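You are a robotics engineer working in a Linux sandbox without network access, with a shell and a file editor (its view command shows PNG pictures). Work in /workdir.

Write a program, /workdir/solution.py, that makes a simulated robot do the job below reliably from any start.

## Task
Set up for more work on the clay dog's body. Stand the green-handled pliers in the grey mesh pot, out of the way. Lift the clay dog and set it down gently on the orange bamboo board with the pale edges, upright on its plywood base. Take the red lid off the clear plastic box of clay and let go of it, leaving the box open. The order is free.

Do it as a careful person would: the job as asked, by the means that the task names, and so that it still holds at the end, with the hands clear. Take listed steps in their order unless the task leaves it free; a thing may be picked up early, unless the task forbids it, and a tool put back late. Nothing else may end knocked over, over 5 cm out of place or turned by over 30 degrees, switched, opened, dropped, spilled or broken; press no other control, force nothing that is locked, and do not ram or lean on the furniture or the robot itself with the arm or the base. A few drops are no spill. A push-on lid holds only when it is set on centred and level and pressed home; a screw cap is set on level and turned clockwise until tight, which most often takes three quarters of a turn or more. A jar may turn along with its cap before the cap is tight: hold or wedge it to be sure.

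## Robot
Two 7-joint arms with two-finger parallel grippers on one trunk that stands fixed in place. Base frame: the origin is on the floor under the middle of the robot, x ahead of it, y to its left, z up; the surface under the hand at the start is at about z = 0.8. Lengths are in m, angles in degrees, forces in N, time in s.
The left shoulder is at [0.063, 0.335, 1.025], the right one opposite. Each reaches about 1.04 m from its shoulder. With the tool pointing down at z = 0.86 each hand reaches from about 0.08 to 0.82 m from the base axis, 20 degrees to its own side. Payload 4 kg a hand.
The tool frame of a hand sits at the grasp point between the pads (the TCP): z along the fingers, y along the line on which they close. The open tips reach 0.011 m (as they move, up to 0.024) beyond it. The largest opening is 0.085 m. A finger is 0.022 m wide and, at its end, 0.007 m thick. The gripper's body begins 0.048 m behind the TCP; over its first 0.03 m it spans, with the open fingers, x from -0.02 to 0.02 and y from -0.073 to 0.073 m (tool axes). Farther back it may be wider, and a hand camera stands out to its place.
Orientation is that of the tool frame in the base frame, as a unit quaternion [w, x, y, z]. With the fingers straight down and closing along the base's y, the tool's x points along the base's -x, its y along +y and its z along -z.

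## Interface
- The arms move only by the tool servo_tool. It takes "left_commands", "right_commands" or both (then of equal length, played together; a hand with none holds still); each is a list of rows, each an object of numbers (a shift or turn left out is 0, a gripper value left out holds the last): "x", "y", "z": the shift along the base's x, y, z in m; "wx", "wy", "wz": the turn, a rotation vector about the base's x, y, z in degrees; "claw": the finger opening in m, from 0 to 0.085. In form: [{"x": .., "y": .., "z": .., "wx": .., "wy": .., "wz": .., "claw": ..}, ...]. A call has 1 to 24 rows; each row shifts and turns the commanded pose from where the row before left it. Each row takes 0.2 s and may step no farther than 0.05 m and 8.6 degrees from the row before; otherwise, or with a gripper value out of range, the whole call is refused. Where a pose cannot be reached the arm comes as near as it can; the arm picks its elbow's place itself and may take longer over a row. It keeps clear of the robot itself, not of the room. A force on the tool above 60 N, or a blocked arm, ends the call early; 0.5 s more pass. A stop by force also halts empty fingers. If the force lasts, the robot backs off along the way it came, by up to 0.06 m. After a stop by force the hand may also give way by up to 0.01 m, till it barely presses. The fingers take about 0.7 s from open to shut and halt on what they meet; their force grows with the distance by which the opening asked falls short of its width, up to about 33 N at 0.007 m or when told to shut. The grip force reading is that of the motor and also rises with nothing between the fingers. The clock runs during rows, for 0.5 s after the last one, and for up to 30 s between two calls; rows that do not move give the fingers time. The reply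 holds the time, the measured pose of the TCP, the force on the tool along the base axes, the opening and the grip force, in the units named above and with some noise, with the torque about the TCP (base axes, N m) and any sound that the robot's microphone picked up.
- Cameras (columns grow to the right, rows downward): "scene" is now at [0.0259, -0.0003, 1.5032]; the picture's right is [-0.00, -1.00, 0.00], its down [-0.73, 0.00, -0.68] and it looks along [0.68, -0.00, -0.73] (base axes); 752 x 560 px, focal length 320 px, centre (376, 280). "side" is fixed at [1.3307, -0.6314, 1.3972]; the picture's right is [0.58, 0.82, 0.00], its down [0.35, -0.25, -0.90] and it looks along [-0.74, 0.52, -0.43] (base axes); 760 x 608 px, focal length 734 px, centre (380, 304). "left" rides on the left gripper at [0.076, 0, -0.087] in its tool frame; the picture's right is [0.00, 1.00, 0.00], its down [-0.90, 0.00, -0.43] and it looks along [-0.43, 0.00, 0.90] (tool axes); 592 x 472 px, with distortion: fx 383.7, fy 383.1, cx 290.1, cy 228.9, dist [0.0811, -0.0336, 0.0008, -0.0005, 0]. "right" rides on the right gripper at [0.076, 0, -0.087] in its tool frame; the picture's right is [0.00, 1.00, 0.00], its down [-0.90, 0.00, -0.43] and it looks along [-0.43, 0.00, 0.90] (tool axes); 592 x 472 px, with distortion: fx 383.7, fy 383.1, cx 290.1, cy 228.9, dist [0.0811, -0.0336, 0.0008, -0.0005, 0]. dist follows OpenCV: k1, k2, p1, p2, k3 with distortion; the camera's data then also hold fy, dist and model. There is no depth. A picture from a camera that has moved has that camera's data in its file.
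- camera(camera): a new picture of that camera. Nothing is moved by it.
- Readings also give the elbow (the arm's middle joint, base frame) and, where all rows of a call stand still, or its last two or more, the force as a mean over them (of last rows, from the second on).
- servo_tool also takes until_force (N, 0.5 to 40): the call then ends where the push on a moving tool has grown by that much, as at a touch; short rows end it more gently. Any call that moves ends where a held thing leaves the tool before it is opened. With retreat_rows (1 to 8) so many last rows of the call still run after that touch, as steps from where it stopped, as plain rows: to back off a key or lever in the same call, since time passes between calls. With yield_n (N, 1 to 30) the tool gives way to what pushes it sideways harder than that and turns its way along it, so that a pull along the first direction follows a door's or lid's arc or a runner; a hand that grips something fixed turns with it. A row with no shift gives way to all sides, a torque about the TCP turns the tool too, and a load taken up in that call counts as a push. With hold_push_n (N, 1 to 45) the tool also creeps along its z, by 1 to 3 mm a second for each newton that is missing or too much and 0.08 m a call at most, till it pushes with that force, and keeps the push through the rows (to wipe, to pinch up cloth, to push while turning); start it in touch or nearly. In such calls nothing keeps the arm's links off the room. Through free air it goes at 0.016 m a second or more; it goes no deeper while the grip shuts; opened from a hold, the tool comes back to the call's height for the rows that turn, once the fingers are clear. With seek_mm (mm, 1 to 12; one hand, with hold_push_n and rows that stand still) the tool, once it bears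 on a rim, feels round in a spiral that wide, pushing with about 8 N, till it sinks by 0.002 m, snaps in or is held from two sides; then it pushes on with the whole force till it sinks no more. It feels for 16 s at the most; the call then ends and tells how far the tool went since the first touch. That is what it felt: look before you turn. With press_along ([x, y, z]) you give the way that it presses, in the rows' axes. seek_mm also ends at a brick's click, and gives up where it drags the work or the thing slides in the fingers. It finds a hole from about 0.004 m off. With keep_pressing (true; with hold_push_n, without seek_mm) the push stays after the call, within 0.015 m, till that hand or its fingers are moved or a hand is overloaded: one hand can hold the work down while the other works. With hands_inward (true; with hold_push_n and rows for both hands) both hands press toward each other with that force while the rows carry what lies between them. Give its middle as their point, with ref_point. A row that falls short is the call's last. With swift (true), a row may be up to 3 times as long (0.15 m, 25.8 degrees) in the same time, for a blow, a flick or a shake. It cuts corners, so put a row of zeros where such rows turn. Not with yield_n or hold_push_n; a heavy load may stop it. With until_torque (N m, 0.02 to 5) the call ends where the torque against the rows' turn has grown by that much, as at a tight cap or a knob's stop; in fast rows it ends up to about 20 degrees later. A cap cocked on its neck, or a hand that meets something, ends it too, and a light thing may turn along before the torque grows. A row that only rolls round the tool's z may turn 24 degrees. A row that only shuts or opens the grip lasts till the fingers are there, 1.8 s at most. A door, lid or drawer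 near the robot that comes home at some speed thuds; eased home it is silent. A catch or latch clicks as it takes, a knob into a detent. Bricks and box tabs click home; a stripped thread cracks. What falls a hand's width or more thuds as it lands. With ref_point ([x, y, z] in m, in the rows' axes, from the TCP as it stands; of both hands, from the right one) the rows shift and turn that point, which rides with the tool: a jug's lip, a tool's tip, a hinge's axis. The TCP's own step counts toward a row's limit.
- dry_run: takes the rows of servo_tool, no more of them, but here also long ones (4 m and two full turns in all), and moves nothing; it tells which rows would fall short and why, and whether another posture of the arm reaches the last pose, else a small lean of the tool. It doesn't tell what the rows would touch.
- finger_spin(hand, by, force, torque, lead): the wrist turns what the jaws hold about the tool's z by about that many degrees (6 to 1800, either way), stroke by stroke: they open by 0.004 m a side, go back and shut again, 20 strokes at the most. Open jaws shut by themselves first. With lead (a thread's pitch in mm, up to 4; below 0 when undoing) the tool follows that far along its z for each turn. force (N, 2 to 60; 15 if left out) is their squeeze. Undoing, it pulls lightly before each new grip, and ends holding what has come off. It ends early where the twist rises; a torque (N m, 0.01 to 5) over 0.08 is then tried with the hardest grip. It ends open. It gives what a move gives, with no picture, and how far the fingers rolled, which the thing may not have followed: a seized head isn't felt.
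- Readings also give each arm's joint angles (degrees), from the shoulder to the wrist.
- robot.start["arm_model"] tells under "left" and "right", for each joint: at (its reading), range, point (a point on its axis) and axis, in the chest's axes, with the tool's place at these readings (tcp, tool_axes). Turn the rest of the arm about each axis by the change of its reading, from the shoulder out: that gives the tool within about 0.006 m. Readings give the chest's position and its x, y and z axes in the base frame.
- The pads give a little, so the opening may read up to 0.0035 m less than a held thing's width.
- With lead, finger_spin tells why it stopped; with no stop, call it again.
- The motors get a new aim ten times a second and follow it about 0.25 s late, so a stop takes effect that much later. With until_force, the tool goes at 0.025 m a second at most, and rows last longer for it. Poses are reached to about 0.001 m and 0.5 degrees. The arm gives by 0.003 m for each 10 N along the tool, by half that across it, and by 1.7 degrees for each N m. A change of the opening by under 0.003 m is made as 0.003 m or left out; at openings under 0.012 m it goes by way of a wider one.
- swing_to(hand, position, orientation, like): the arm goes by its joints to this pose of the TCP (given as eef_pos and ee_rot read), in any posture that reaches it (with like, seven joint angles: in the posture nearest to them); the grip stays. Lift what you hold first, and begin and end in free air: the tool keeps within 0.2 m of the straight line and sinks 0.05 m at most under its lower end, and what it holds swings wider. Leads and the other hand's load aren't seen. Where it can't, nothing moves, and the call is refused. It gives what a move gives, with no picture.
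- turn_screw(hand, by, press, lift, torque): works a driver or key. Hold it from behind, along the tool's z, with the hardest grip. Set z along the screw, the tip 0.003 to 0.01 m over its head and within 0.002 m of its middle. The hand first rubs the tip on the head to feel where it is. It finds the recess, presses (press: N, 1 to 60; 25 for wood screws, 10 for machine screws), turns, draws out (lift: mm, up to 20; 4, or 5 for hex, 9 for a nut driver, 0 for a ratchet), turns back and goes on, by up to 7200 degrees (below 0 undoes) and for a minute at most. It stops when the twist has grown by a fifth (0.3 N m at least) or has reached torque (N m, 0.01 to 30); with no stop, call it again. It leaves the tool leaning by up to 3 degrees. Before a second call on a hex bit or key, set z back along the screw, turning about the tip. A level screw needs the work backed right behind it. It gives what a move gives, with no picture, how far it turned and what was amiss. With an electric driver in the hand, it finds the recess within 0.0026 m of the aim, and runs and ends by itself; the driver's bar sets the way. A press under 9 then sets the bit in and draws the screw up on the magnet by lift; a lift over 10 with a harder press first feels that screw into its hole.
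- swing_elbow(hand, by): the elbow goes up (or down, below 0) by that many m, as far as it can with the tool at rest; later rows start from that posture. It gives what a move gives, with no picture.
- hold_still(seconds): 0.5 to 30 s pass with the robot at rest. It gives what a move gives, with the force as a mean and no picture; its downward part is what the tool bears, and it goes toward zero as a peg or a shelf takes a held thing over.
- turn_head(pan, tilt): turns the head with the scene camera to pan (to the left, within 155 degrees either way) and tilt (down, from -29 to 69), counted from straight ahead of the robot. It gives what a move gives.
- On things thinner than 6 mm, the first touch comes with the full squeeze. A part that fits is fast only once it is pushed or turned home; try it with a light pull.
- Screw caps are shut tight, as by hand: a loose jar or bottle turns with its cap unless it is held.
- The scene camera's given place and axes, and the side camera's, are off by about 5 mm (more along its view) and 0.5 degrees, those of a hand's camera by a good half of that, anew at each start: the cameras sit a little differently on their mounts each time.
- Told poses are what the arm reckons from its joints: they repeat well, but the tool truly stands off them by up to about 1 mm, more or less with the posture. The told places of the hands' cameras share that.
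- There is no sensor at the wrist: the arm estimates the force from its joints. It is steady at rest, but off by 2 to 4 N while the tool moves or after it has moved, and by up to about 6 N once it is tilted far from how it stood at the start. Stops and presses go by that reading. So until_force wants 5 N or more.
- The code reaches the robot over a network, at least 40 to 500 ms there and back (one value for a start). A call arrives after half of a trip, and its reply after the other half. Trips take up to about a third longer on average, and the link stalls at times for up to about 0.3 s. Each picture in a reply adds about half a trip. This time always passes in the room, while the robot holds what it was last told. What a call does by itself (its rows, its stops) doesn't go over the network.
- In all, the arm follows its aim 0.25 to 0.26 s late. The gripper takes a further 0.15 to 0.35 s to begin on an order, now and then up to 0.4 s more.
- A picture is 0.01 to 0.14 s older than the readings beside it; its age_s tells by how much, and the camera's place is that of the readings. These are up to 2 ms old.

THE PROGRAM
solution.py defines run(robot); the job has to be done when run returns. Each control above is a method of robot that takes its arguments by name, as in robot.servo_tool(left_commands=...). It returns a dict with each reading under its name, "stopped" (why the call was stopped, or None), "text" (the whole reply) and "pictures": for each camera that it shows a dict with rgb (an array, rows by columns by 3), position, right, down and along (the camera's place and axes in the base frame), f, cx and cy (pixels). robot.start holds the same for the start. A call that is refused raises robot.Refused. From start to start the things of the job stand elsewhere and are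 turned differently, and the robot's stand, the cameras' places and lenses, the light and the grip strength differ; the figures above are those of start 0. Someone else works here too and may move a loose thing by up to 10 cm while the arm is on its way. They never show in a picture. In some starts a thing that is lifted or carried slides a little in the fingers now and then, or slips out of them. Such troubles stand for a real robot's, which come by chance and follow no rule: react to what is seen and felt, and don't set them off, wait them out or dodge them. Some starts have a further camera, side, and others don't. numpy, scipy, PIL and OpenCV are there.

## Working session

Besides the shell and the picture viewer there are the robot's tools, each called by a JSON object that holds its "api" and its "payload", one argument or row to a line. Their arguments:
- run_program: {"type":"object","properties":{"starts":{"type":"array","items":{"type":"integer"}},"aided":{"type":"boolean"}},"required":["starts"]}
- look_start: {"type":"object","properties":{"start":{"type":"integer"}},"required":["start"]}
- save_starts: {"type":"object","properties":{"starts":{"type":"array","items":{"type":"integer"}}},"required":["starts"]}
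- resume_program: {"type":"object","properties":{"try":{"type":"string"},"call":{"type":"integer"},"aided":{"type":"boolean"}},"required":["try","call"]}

Start 0 reads:
clock: 0.0
left_eef_pos: [0.3229, 0.193, 1.2249]
left_ee_rot: [-0.001, 0.0, 1.0, 0.0]
left_ft_force: [0.0, 0.0, 0.0]
left_moment: [0.0, 0.0, 0.0]
left_gripper_width: 0.0851
left_grasp_force: 0.0
left_joint angles: [33.1, -0.8, 5.7, 74.4, 0.1, 106.5, 152.6]
left_elbow: [0.059, 0.3369, 1.446]
right_eef_pos: [0.45, -0.0944, 1.1241]
right_ee_rot: [-0.002, 0.002, 1.0, 0.0]
right_ft_force: [0.0, 0.0, 0.0]
right_moment: [0.0, 0.0, 0.0]
right_gripper_width: 0.0851
right_grasp_force: 0.2
right_joint angles: [18.8, 21.1, -19.4, 67.3, 6.8, 92.8, 143.1]
right_elbow: [0.2031, -0.287, 1.418]
chest position: [-0.0, -0.0, 1.0247]
chest axes: [[1.0, -0.0002, 0.0], [0.0002, 1.0, 0.0], [0.0, 0.0, 1.0]]
head pan, tilt: [-0.2, 47.2]
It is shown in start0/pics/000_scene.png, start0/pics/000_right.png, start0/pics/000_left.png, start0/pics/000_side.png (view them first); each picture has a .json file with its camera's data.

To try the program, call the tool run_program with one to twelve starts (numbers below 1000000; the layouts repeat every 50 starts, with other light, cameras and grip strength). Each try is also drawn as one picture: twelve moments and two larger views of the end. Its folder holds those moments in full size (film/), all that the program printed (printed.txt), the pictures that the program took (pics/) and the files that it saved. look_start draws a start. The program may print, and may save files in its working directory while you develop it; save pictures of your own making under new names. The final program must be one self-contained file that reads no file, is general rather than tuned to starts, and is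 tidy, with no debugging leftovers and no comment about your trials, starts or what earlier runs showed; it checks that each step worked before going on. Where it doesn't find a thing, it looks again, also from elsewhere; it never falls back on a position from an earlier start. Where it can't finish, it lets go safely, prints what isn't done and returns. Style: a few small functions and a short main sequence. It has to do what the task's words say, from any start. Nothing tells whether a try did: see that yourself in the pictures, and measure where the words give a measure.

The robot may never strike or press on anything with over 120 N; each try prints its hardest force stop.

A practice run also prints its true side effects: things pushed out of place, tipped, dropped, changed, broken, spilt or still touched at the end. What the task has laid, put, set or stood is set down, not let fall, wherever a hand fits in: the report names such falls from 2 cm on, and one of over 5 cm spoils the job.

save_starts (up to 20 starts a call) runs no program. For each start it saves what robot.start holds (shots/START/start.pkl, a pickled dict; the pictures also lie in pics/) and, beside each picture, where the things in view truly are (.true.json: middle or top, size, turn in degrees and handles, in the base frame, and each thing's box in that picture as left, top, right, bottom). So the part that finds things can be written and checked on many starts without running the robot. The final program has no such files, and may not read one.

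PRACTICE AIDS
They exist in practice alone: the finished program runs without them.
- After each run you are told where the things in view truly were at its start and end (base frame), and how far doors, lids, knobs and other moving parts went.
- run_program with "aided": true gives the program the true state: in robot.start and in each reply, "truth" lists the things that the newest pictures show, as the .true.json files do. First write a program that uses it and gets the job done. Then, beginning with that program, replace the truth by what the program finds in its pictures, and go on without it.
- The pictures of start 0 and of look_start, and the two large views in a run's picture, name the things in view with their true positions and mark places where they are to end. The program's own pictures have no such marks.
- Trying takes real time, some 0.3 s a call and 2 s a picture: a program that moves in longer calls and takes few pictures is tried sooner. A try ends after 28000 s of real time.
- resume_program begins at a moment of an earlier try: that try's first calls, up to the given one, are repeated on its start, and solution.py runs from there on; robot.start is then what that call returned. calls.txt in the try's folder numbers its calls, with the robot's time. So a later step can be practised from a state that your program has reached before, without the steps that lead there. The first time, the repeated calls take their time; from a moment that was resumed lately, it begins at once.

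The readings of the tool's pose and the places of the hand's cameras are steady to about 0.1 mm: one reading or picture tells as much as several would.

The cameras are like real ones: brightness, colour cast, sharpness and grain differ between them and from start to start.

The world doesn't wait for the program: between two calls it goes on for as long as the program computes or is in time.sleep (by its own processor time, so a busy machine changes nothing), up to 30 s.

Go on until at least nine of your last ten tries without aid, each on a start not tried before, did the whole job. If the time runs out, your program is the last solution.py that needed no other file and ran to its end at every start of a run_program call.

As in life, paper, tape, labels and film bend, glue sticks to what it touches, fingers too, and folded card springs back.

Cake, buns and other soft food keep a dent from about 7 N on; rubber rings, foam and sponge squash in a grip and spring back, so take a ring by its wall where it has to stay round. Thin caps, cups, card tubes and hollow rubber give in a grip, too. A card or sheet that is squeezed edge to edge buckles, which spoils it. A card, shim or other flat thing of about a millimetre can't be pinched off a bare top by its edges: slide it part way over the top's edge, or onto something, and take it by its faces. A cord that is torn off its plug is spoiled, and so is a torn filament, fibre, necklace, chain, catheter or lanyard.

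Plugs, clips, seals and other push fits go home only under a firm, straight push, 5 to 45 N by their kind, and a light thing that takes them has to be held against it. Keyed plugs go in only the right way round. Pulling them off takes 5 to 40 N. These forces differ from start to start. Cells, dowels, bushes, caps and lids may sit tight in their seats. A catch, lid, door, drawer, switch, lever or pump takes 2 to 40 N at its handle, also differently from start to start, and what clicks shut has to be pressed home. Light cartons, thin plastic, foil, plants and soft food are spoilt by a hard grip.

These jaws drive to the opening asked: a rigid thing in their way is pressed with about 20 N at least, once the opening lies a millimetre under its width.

```bash
cd /workdir; ls -laR . | head -50; cat start0/pics/*.json; nproc; free -g; python3 -c "import cv2, scipy, numpy; print(cv2.__version__, scipy.__version__, numpy.__version__)"; pip list 2>/dev/null
```

```text
.:
total 16
drwxr-xr-x  4 agent agent 4096 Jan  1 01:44 .
drwxr-xr-x 22 root  root  4096 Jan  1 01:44 ..
drwxr-xr-x  2 agent agent 4096 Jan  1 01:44 pics
drwxr-xr-x  3 agent agent 4096 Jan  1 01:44 start0

./pics:
total 8
drwxr-xr-x 2 agent agent 4096 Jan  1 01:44 .
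drwxr-xr-x 4 agent agent 4096 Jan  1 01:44 ..

./start0:
total 12
drwxr-xr-x 3 agent agent 4096 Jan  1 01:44 .
drwxr-xr-x 4 agent agent 4096 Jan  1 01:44 ..
drwxr-xr-x 2 agent agent 4096 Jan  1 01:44 pics

./start0/pics:
total 2068
drwxr-xr-x 2 agent agent   4096 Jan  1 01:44 .
drwxr-xr-x 3 agent agent   4096 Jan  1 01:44 ..
-rw-r--r-- 1 agent agent    271 Jan  1  1970 000_left.json
-rw-r--r-- 1 agent agent 352607 Jan  1  1970 000_left.png
-rw-r--r-- 1 agent agent    277 Jan  1  1970 000_right.json
-rw-r--r-- 1 agent agent 373140 Jan  1  1970 000_right.png
-rw-r--r-- 1 agent agent    197 Jan  1  1970 000_scene.json
-rw-r--r-- 1 agent agent 626096 Jan  1  1970 000_scene.png
-rw-r--r-- 1 agent agent    197 Jan  1  1970 000_side.json
-rw-r--r-- 1 agent agent 732902 Jan  1  1970 000_side.png
{"position": [0.2462, 0.1933, 1.3117], "right": [0.0002, 1.0, 0.0002], "down": [0.9036, -0.0002, 0.4284], "along": [0.4284, 0.0, -0.9036], "f": 383.7, "cx": 290.1, "cy": 228.9, "fy": 383.1, "dist": [0.0811, -0.0336, 0.0008, -0.0005, 0], "model": "radial", "age_s": 0.044}{"position": [0.3743, -0.0937, 1.2108], "right": [0.0047, 1.0, -0.0013], "down": [0.9046, -0.0037, 0.4263], "along": [0.4262, -0.0032, -0.9046], "f": 383.7, "cx": 290.1, "cy": 228.9, "fy": 383.1, "dist": [0.0811, -0.0336, 0.0008, -0.0005, 0], "model": "radial", "age_s": 0.036}{"position": [0.0259, -0.0003, 1.5032], "right": [-0.0034, -1.0, 0.0], "down": [-0.7337, 0.0025, -0.6795], "along": [0.6795, -0.0023, -0.7337], "f": 320.0, "cx": 376.0, "cy": 280.0, "age_s": 0.033}{"position": [1.3307, -0.6314, 1.3972], "right": [0.5763, 0.8172, 0.0], "down": [0.348, -0.2454, -0.9048], "along": [-0.7394, 0.5215, -0.4259], "f": 733.6, "cx": 380.0, "cy": 304.0, "age_s": 0.036}2
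               total        used        free      shared  buff/cache   available
Mem:               3           0           3           0           0           3
Swap:              0           0           0
4.12.0 1.16.1 2.3.5
```

View /workdir/start0/pics/000_scene.png

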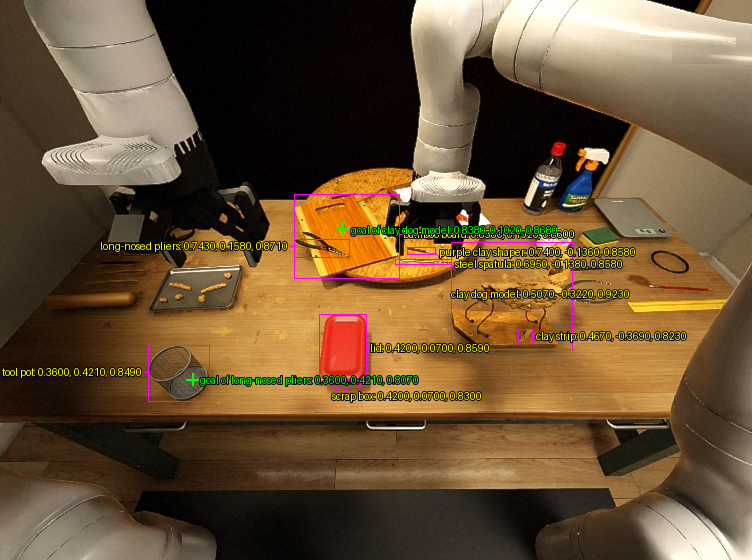

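View /workdir/start0/pics/000_right.png

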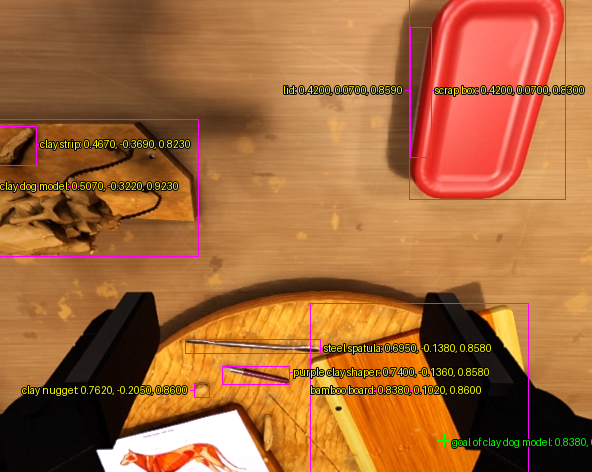

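View /workdir/start0/pics/000_left.png

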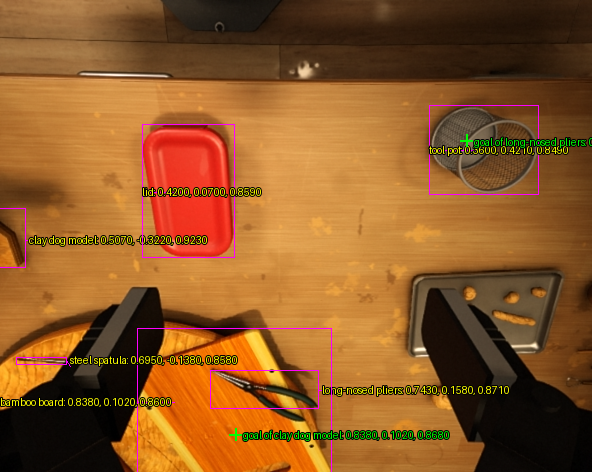

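View /workdir/start0/pics/000_side.png

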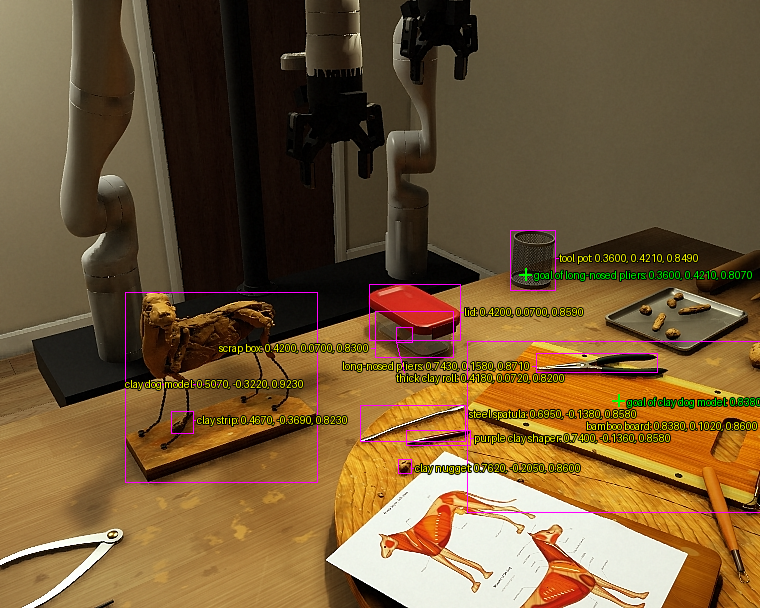

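{"api": "save_starts", "payload": {
  "starts": [0,1,2,3,4,5,6,7,8,9,10,11,12,13,14,15,16,17,18,19]
}}

```text
shots/0: start.pkl, pics/000_scene.true.json, pics/000_right.true.json, pics/000_left.true.json, pics/000_side.true.json
shots/1: start.pkl, pics/000_scene.true.json, pics/000_right.true.json, pics/000_left.true.json, pics/000_side.true.json
shots/2: start.pkl, pics/000_scene.true.json, pics/000_right.true.json, pics/000_left.true.json, pics/000_side.true.json
shots/3: start.pkl, pics/000_scene.true.json, pics/000_right.true.json, pics/000_left.true.json, pics/000_side.true.json
shots/4: start.pkl, pics/000_scene.true.json, pics/000_right.true.json, pics/000_left.true.json, pics/000_side.true.json
shots/5: start.pkl, pics/000_scene.true.json, pics/000_right.true.json, pics/000_left.true.json, pics/000_side.true.json
shots/6: start.pkl, pics/000_scene.true.json, pics/000_right.true.json, pics/000_left.true.json, pics/000_side.true.json
shots/7: start.pkl, pics/000_scene.true.json, pics/000_right.true.json, pics/000_left.true.json, pics/000_side.true.json
shots/8: start.pkl, pics/000_scene.true.json, pics/000_right.true.json, pics/000_left.true.json, pics/000_side.true.json
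shots/9: start.pkl, pics/000_scene.true.json, pics/000_right.true.json, pics/000_left.true.json, pics/000_side.true.json
shots/10: start.pkl, pics/000_scene.true.json, pics/000_right.true.json, pics/000_left.true.json, pics/000_side.true.json
shots/11: start.pkl, pics/000_scene.true.json, pics/000_right.true.json, pics/000_left.true.json, pics/000_side.true.json
shots/12: start.pkl, pics/000_scene.true.json, pics/000_right.true.json, pics/000_left.true.json, pics/000_side.true.json
shots/13: start.pkl, pics/000_scene.true.json, pics/000_right.true.json, pics/000_left.true.json, pics/000_side.true.json
shots/14: start.pkl, pics/000_scene.true.json, pics/000_right.true.json, pics/000_left.true.json, pics/000_side.true.json
shots/15: start.pkl, pics/000_scene.true.json, pics/000_right.true.json, pics/000_left.true.json, pics/000_side.true.json
shots/16: start.pkl, pics/000_scene.true.json, pics/000_right.true.json, pics/000_left.true.json, pics/000_side.true.json
shots/17: start.pkl, pics/000_scene.true.json, pics/000_right.true.json, pics/000_left.true.json, pics/000_side.true.json
shots/18: start.pkl, pics/000_scene.true.json, pics/000_right.true.json, pics/000_left.true.json, pics/000_side.true.json
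shots/19: start.pkl, pics/000_scene.true.json, pics/000_right.true.json, pics/000_left.true.json, pics/000_side.true.json
```

```bash
cd /workdir; ls -R shots/0; cat shots/0/pics/000_scene.true.json; echo; cat shots/0/pics/000_side.true.json; python3 -c "
import pickle
d=pickle.load(open('shots/0/start.pkl','rb'))
for k,v in d.items():
    if k=='pictures':
        for c,p in v.items(): print(c,{a:(b if a!='rgb' else b.shape) for a,b in p.items()})
    else: print(k,':',v)
"
```

```text
shots/0:
pics
start.pkl

shots/0/pics:
000_left.json
000_left.png
000_left.true.json
000_right.json
000_right.png
000_right.true.json
000_scene.json
000_scene.png
000_scene.true.json
000_side.json
000_side.png
000_side.true.json
{"time_s": 0.0, "things": [{"name": "long-nosed pliers", "centre": [0.743, 0.158, 0.871], "size": [0.186, 0.038, 0.011], "yaw": -121.0, "tilt": 0, "foot_top_z": [0.865, 0.876], "box": [294, 239, 349, 257]}, {"name": "tool pot", "centre": [0.36, 0.421, 0.849], "size": [0.08, 0.08, 0.098], "yaw": -120.0, "tilt": 0, "foot_top_z": [0.8, 0.898], "box": [148, 345, 209, 401]}, {"name": "clay dog model", "centre": [0.507, -0.322, 0.923], "size": [0.127, 0.241, 0.246], "yaw": 179.0, "tilt": 0, "foot_top_z": [0.8, 1.046], "box": [451, 242, 572, 349]}, {"name": "bamboo board", "centre": [0.838, 0.102, 0.86], "size": [0.235, 0.35, 0.011], "yaw": -69.0, "tilt": 0, "foot_top_z": [0.855, 0.866], "box": [294, 194, 399, 278]}, {"name": "scrap box", "centre": [0.42, 0.07, 0.83], "size": [0.162, 0.09, 0.061], "yaw": 0.0, "tilt": 0, "foot_top_z": [0.8, 0.861], "box": [332, 380, 360, 387]}, {"name": "lid", "centre": [0.42, 0.07, 0.859], "size": [0.17, 0.098, 0.017], "yaw": 0.0, "tilt": 0, "foot_top_z": [0.851, 0.868], "box": [319, 314, 366, 385]}, {"name": "thick clay roll", "centre":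 [0.418, 0.072, 0.82], "corners": [[0.436, 0.041, 0.813], [0.422, 0.103, 0.812], [0.403, 0.101, 0.812], [0.425, 0.031, 0.817]], "top_z": 0.833}, {"name": "steel spatula", "centre": [0.695, -0.138, 0.858], "size": [0.16, 0.008, 0.006], "yaw": -95.0, "tilt": 0, "foot_top_z": [0.855, 0.861], "box": [395, 259, 451, 264]}, {"name": "purple clay shaper", "centre": [0.74, -0.136, 0.858], "size": [0.085, 0.007, 0.007], "yaw": -107.0, "tilt": 1, "foot_top_z": [0.854, 0.862], "box": [407, 247, 435, 254]}, {"name": "clay strip", "centre": [0.467, -0.369, 0.823], "corners": [[0.484, -0.387, 0.825], [0.454, -0.347, 0.822], [0.449, -0.352, 0.822], [0.479, -0.387, 0.827]], "top_z": 0.829, "box": [518, 329, 532, 343]}, {"name": "clay nugget", "centre": [0.762, -0.205, 0.86], "corners": [[0.77, -0.209, 0.858], [0.763, -0.197, 0.858], [0.754, -0.204, 0.861], [0.763, -0.213, 0.861]], "top_z": 0.866}]}
{"time_s": 0.0, "things": [{"name": "long-nosed pliers", "centre": [0.743, 0.158, 0.871], "size": [0.186, 0.038, 0.011], "yaw": -121.0, "tilt": 0, "foot_top_z": [0.865, 0.876], "box": [536, 353, 657, 372]}, {"name": "tool pot", "centre": [0.36, 0.421, 0.849], "size": [0.08, 0.08, 0.098], "yaw": -120.0, "tilt": 0, "foot_top_z": [0.8, 0.898], "box": [510, 230, 555, 290]}, {"name": "clay dog model", "centre": [0.507, -0.322, 0.923], "size": [0.127, 0.241, 0.246], "yaw": 179.0, "tilt": 0, "foot_top_z": [0.8, 1.046], "box": [125, 292, 317, 482]}, {"name": "bamboo board", "centre": [0.838, 0.102, 0.86], "size": [0.235, 0.35, 0.011], "yaw": -69.0, "tilt": 0, "foot_top_z": [0.855, 0.866], "box": [467, 341, 760, 512]}, {"name": "scrap box", "centre": [0.42, 0.07, 0.83], "size": [0.162, 0.09, 0.061], "yaw": 0.0, "tilt": 0, "foot_top_z": [0.8, 0.861], "box": [375, 311, 453, 357]}, {"name": "lid", "centre":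 [0.42, 0.07, 0.859], "size": [0.17, 0.098, 0.017], "yaw": 0.0, "tilt": 0, "foot_top_z": [0.851, 0.868], "box": [369, 284, 460, 340]}, {"name": "thick clay roll", "centre": [0.418, 0.072, 0.82], "corners": [[0.436, 0.041, 0.813], [0.422, 0.103, 0.812], [0.403, 0.101, 0.812], [0.425, 0.031, 0.817]], "top_z": 0.833, "box": [396, 327, 412, 342]}, {"name": "steel spatula", "centre": [0.695, -0.138, 0.858], "size": [0.16, 0.008, 0.006], "yaw": -95.0, "tilt": 0, "foot_top_z": [0.855, 0.861], "box": [360, 405, 465, 441]}, {"name": "purple clay shaper", "centre": [0.74, -0.136, 0.858], "size": [0.085, 0.007, 0.007], "yaw": -107.0, "tilt": 1, "foot_top_z": [0.854, 0.862], "box": [406, 430, 470, 445]}, {"name": "clay strip", "centre": [0.467, -0.369, 0.823], "corners": [[0.484, -0.387, 0.825], [0.454, -0.347, 0.822], [0.449, -0.352, 0.822], [0.479, -0.387, 0.827]], "top_z": 0.829, "box": [171, 411, 193, 433]}, {"name": "clay nugget", "centre": [0.762, -0.205, 0.86], "corners": [[0.77, -0.209, 0.858], [0.763, -0.197, 0.858], [0.754, -0.204, 0.861], [0.763, -0.213, 0.861]], "top_z": 0.866, "box": [398, 459, 411, 473]}]}stopped : None
text : clock: 0.0
left_eef_pos: [0.3229, 0.193, 1.2249]
left_ee_rot: [-0.001, 0.0, 1.0, 0.0]
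left_ft_force: [0.0, 0.0, 0.0]
left_moment: [0.0, 0.0, 0.0]
left_gripper_width: 0.0851
left_grasp_force: 0.0
left_joint angles: [33.1, -0.8, 5.7, 74.4, 0.1, 106.5, 152.6]
left_elbow: [0.059, 0.3369, 1.446]
right_eef_pos: [0.45, -0.0944, 1.1241]
right_ee_rot: [-0.002, 0.002, 1.0, 0.0]
right_ft_force: [0.0, 0.0, 0.0]
right_moment: [0.0, 0.0, 0.0]
right_gripper_width: 0.0851
right_grasp_force: 0.2
right_joint angles: [18.8, 21.1, -19.4, 67.3, 6.8, 92.8, 143.1]
right_elbow: [0.2031, -0.287, 1.418]
chest position: [-0.0, -0.0, 1.0247]
chest axes: [[1.0, -0.0002, 0.0], [0.0002, 1.0, 0.0], [0.0, 0.0, 1.0]]
head pan, tilt: [-0.2, 47.2]
clock : 0.0
left_eef_pos : [0.3229, 0.193, 1.2249]
left_ee_rot : [-0.001, 0.0, 1.0, 0.0]
left_ft_force : [0.0, 0.0, 0.0]
left_moment : [0.0, 0.0, 0.0]
left_gripper_width : 0.0851
left_grasp_force : 0.0
left_joint angles : [33.1, -0.8, 5.7, 74.4, 0.1, 106.5, 152.6]
left_elbow : [0.059, 0.3369, 1.446]
right_eef_pos : [0.45, -0.0944, 1.1241]
right_ee_rot : [-0.002, 0.002, 1.0, 0.0]
right_ft_force : [0.0, 0.0, 0.0]
right_moment : [0.0, 0.0, 0.0]
right_gripper_width : 0.0851
right_grasp_force : 0.2
right_joint angles : [18.8, 21.1, -19.4, 67.3, 6.8, 92.8, 143.1]
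right_elbow : [0.2031, -0.287, 1.418]
chest position : [-0.0, -0.0, 1.0247]
chest axes : [[1.0, -0.0002, 0.0], [0.0002, 1.0, 0.0], [0.0, 0.0, 1.0]]
head pan, tilt : [-0.2, 47.2]
scene {'position': array([ 2.5900e-02, -3.0000e-04,  1.5032e+00]), 'right': array([-0.0034, -1.    ,  0.    ]), 'down': array([-0.7337,  0.0025, -0.6795]), 'along': array([ 0.6795, -0.0023, -0.7337]), 'f': 320.0, 'cx': 376.0, 'cy': 280.0, 'age_s': 0.033, 'rgb': (560, 752, 3)}
right {'position': array([ 0.3743, -0.0937,  1.2108]), 'right': array([ 0.0047,  1.    , -0.0013]), 'down': array([ 0.9046, -0.0037,  0.4263]), 'along': array([ 0.4262, -0.0032, -0.9046]), 'f': 383.7, 'cx': 290.1, 'cy': 228.9, 'fy': 383.1, 'dist': array([ 0.0811, -0.0336,  0.0008, -0.0005,  0.    ]), 'model': 'radial', 'age_s': 0.036, 'rgb': (472, 592, 3)}
left {'position': array([0.2462, 0.1933, 1.3117]), 'right': array([2.e-04, 1.e+00, 2.e-04]), 'down': array([ 9.036e-01, -2.000e-04,  4.284e-01]), 'along': array([ 0.4284,  0.    , -0.9036]), 'f': 383.7, 'cx': 290.1, 'cy': 228.9, 'fy': 383.1, 'dist': array([ 0.0811, -0.0336,  0.0008, -0.0005,  0.    ]), 'model': 'radial', 'age_s': 0.044, 'rgb': (472, 592, 3)}
side {'position': array([ 1.3307, -0.6314,  1.3972]), 'right': array([0.5763, 0.8172, 0.    ]), 'down': array([ 0.348 , -0.2454, -0.9048]), 'along': array([-0.7394,  0.5215, -0.4259]), 'f': 733.6, 'cx': 380.0, 'cy': 304.0, 'age_s': 0.036, 'rgb': (608, 760, 3)}
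arm_model : {'left': {'at': [33.05, -0.81, 5.67, 74.39, 0.1, 106.49, 152.61], 'range': [[-175.0, 175.0], [-126.0, 126.0], [-175.0, 175.0], [2.0, 145.0], [-175.0, 175.0], [-117.0, 117.0], [-175.0, 175.0]], 'point': [[0.06, 0.33, -0.1284], [0.0629, 0.3345, 0.0], [0.0639, 0.3415, 0.2104], [0.0585, 0.3374, 0.4207], [0.2331, 0.2399, 0.4796], [0.3233, 0.193, 0.5096], [0.323, 0.193, 0.3421]], 'axis': [[0.0, 0.0, -1.0], [0.5454, 0.8382, 0.0], [-0.0118, 0.0077, 0.9999], [0.4599, 0.888, -0.0014], [0.852, -0.4408, 0.2826], [0.4595, 0.8882, 0.0003], [-0.001, 0.0009, -1.0]], 'slides': [False, False, False, False, False, False, False], 'tcp': [0.3229, 0.1932, 0.2001], 'tool_axes': [[-1.0, -0.0007, 0.001], [-0.0007, 1.0, 0.0009], [-0.001, 0.0009, -1.0]]}, 'right': {'at': [18.83, 21.1, -19.42, 67.33, 6.79, 92.84, 143.07], 'range': [[-175.0, 175.0], [-126.0, 126.0], [-175.0, 175.0], [2.0, 145.0], [-175.0, 175.0], [-117.0, 117.0], [-175.0, 175.0]], 'point': [[0.06, -0.33, -0.1284], [0.0617, -0.3351, 0.0], [0.1355, -0.3167, 0.1963], [0.2033, -0.2872, 0.3933], [0.3664, -0.1576, 0.4038], [0.4511, -0.0942, 0.4087], [0.4504, -0.0942, 0.2412]], 'axis': [[0.0, 0.0, 1.0], [-0.3228, 0.9465, 0.0], [-0.3407, -0.1162, -0.933], [-0.5981, 0.7924, 0.1197], [-0.8007, -0.5973, -0.0464], [-0.598, 0.8015, 0.0016], [0.0035, 0.0006, 1.0]], 'slides': [False, False, False, False, False, False, False], 'tcp': [0.4499, -0.0943, 0.0992], 'tool_axes': [[-1.0, 0.0035, 0.0035], [0.0035, 1.0, -0.0006], [-0.0035, -0.0006, -1.0]]}}
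```

{"api": "save_starts", "payload": {
  "starts": [20,21,22,23,24,25,26,27,28,29]
}}

```text
shots/20: start.pkl, pics/000_scene.true.json, pics/000_right.true.json, pics/000_left.true.json, pics/000_side.true.json
shots/21: start.pkl, pics/000_scene.true.json, pics/000_right.true.json, pics/000_left.true.json, pics/000_side.true.json
shots/22: start.pkl, pics/000_scene.true.json, pics/000_right.true.json, pics/000_left.true.json, pics/000_side.true.json
shots/23: start.pkl, pics/000_scene.true.json, pics/000_right.true.json, pics/000_left.true.json, pics/000_side.true.json
shots/24: start.pkl, pics/000_scene.true.json, pics/000_right.true.json, pics/000_left.true.json, pics/000_side.true.json
shots/25: start.pkl, pics/000_scene.true.json, pics/000_right.true.json, pics/000_left.true.json, pics/000_side.true.json
shots/26: start.pkl, pics/000_scene.true.json, pics/000_right.true.json, pics/000_left.true.json, pics/000_side.true.json
shots/27: start.pkl, pics/000_scene.true.json, pics/000_right.true.json, pics/000_left.true.json, pics/000_side.true.json
shots/28: start.pkl, pics/000_scene.true.json, pics/000_right.true.json, pics/000_left.true.json, pics/000_side.true.json
shots/29: start.pkl, pics/000_scene.true.json, pics/000_right.true.json, pics/000_left.true.json, pics/000_side.true.json
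```

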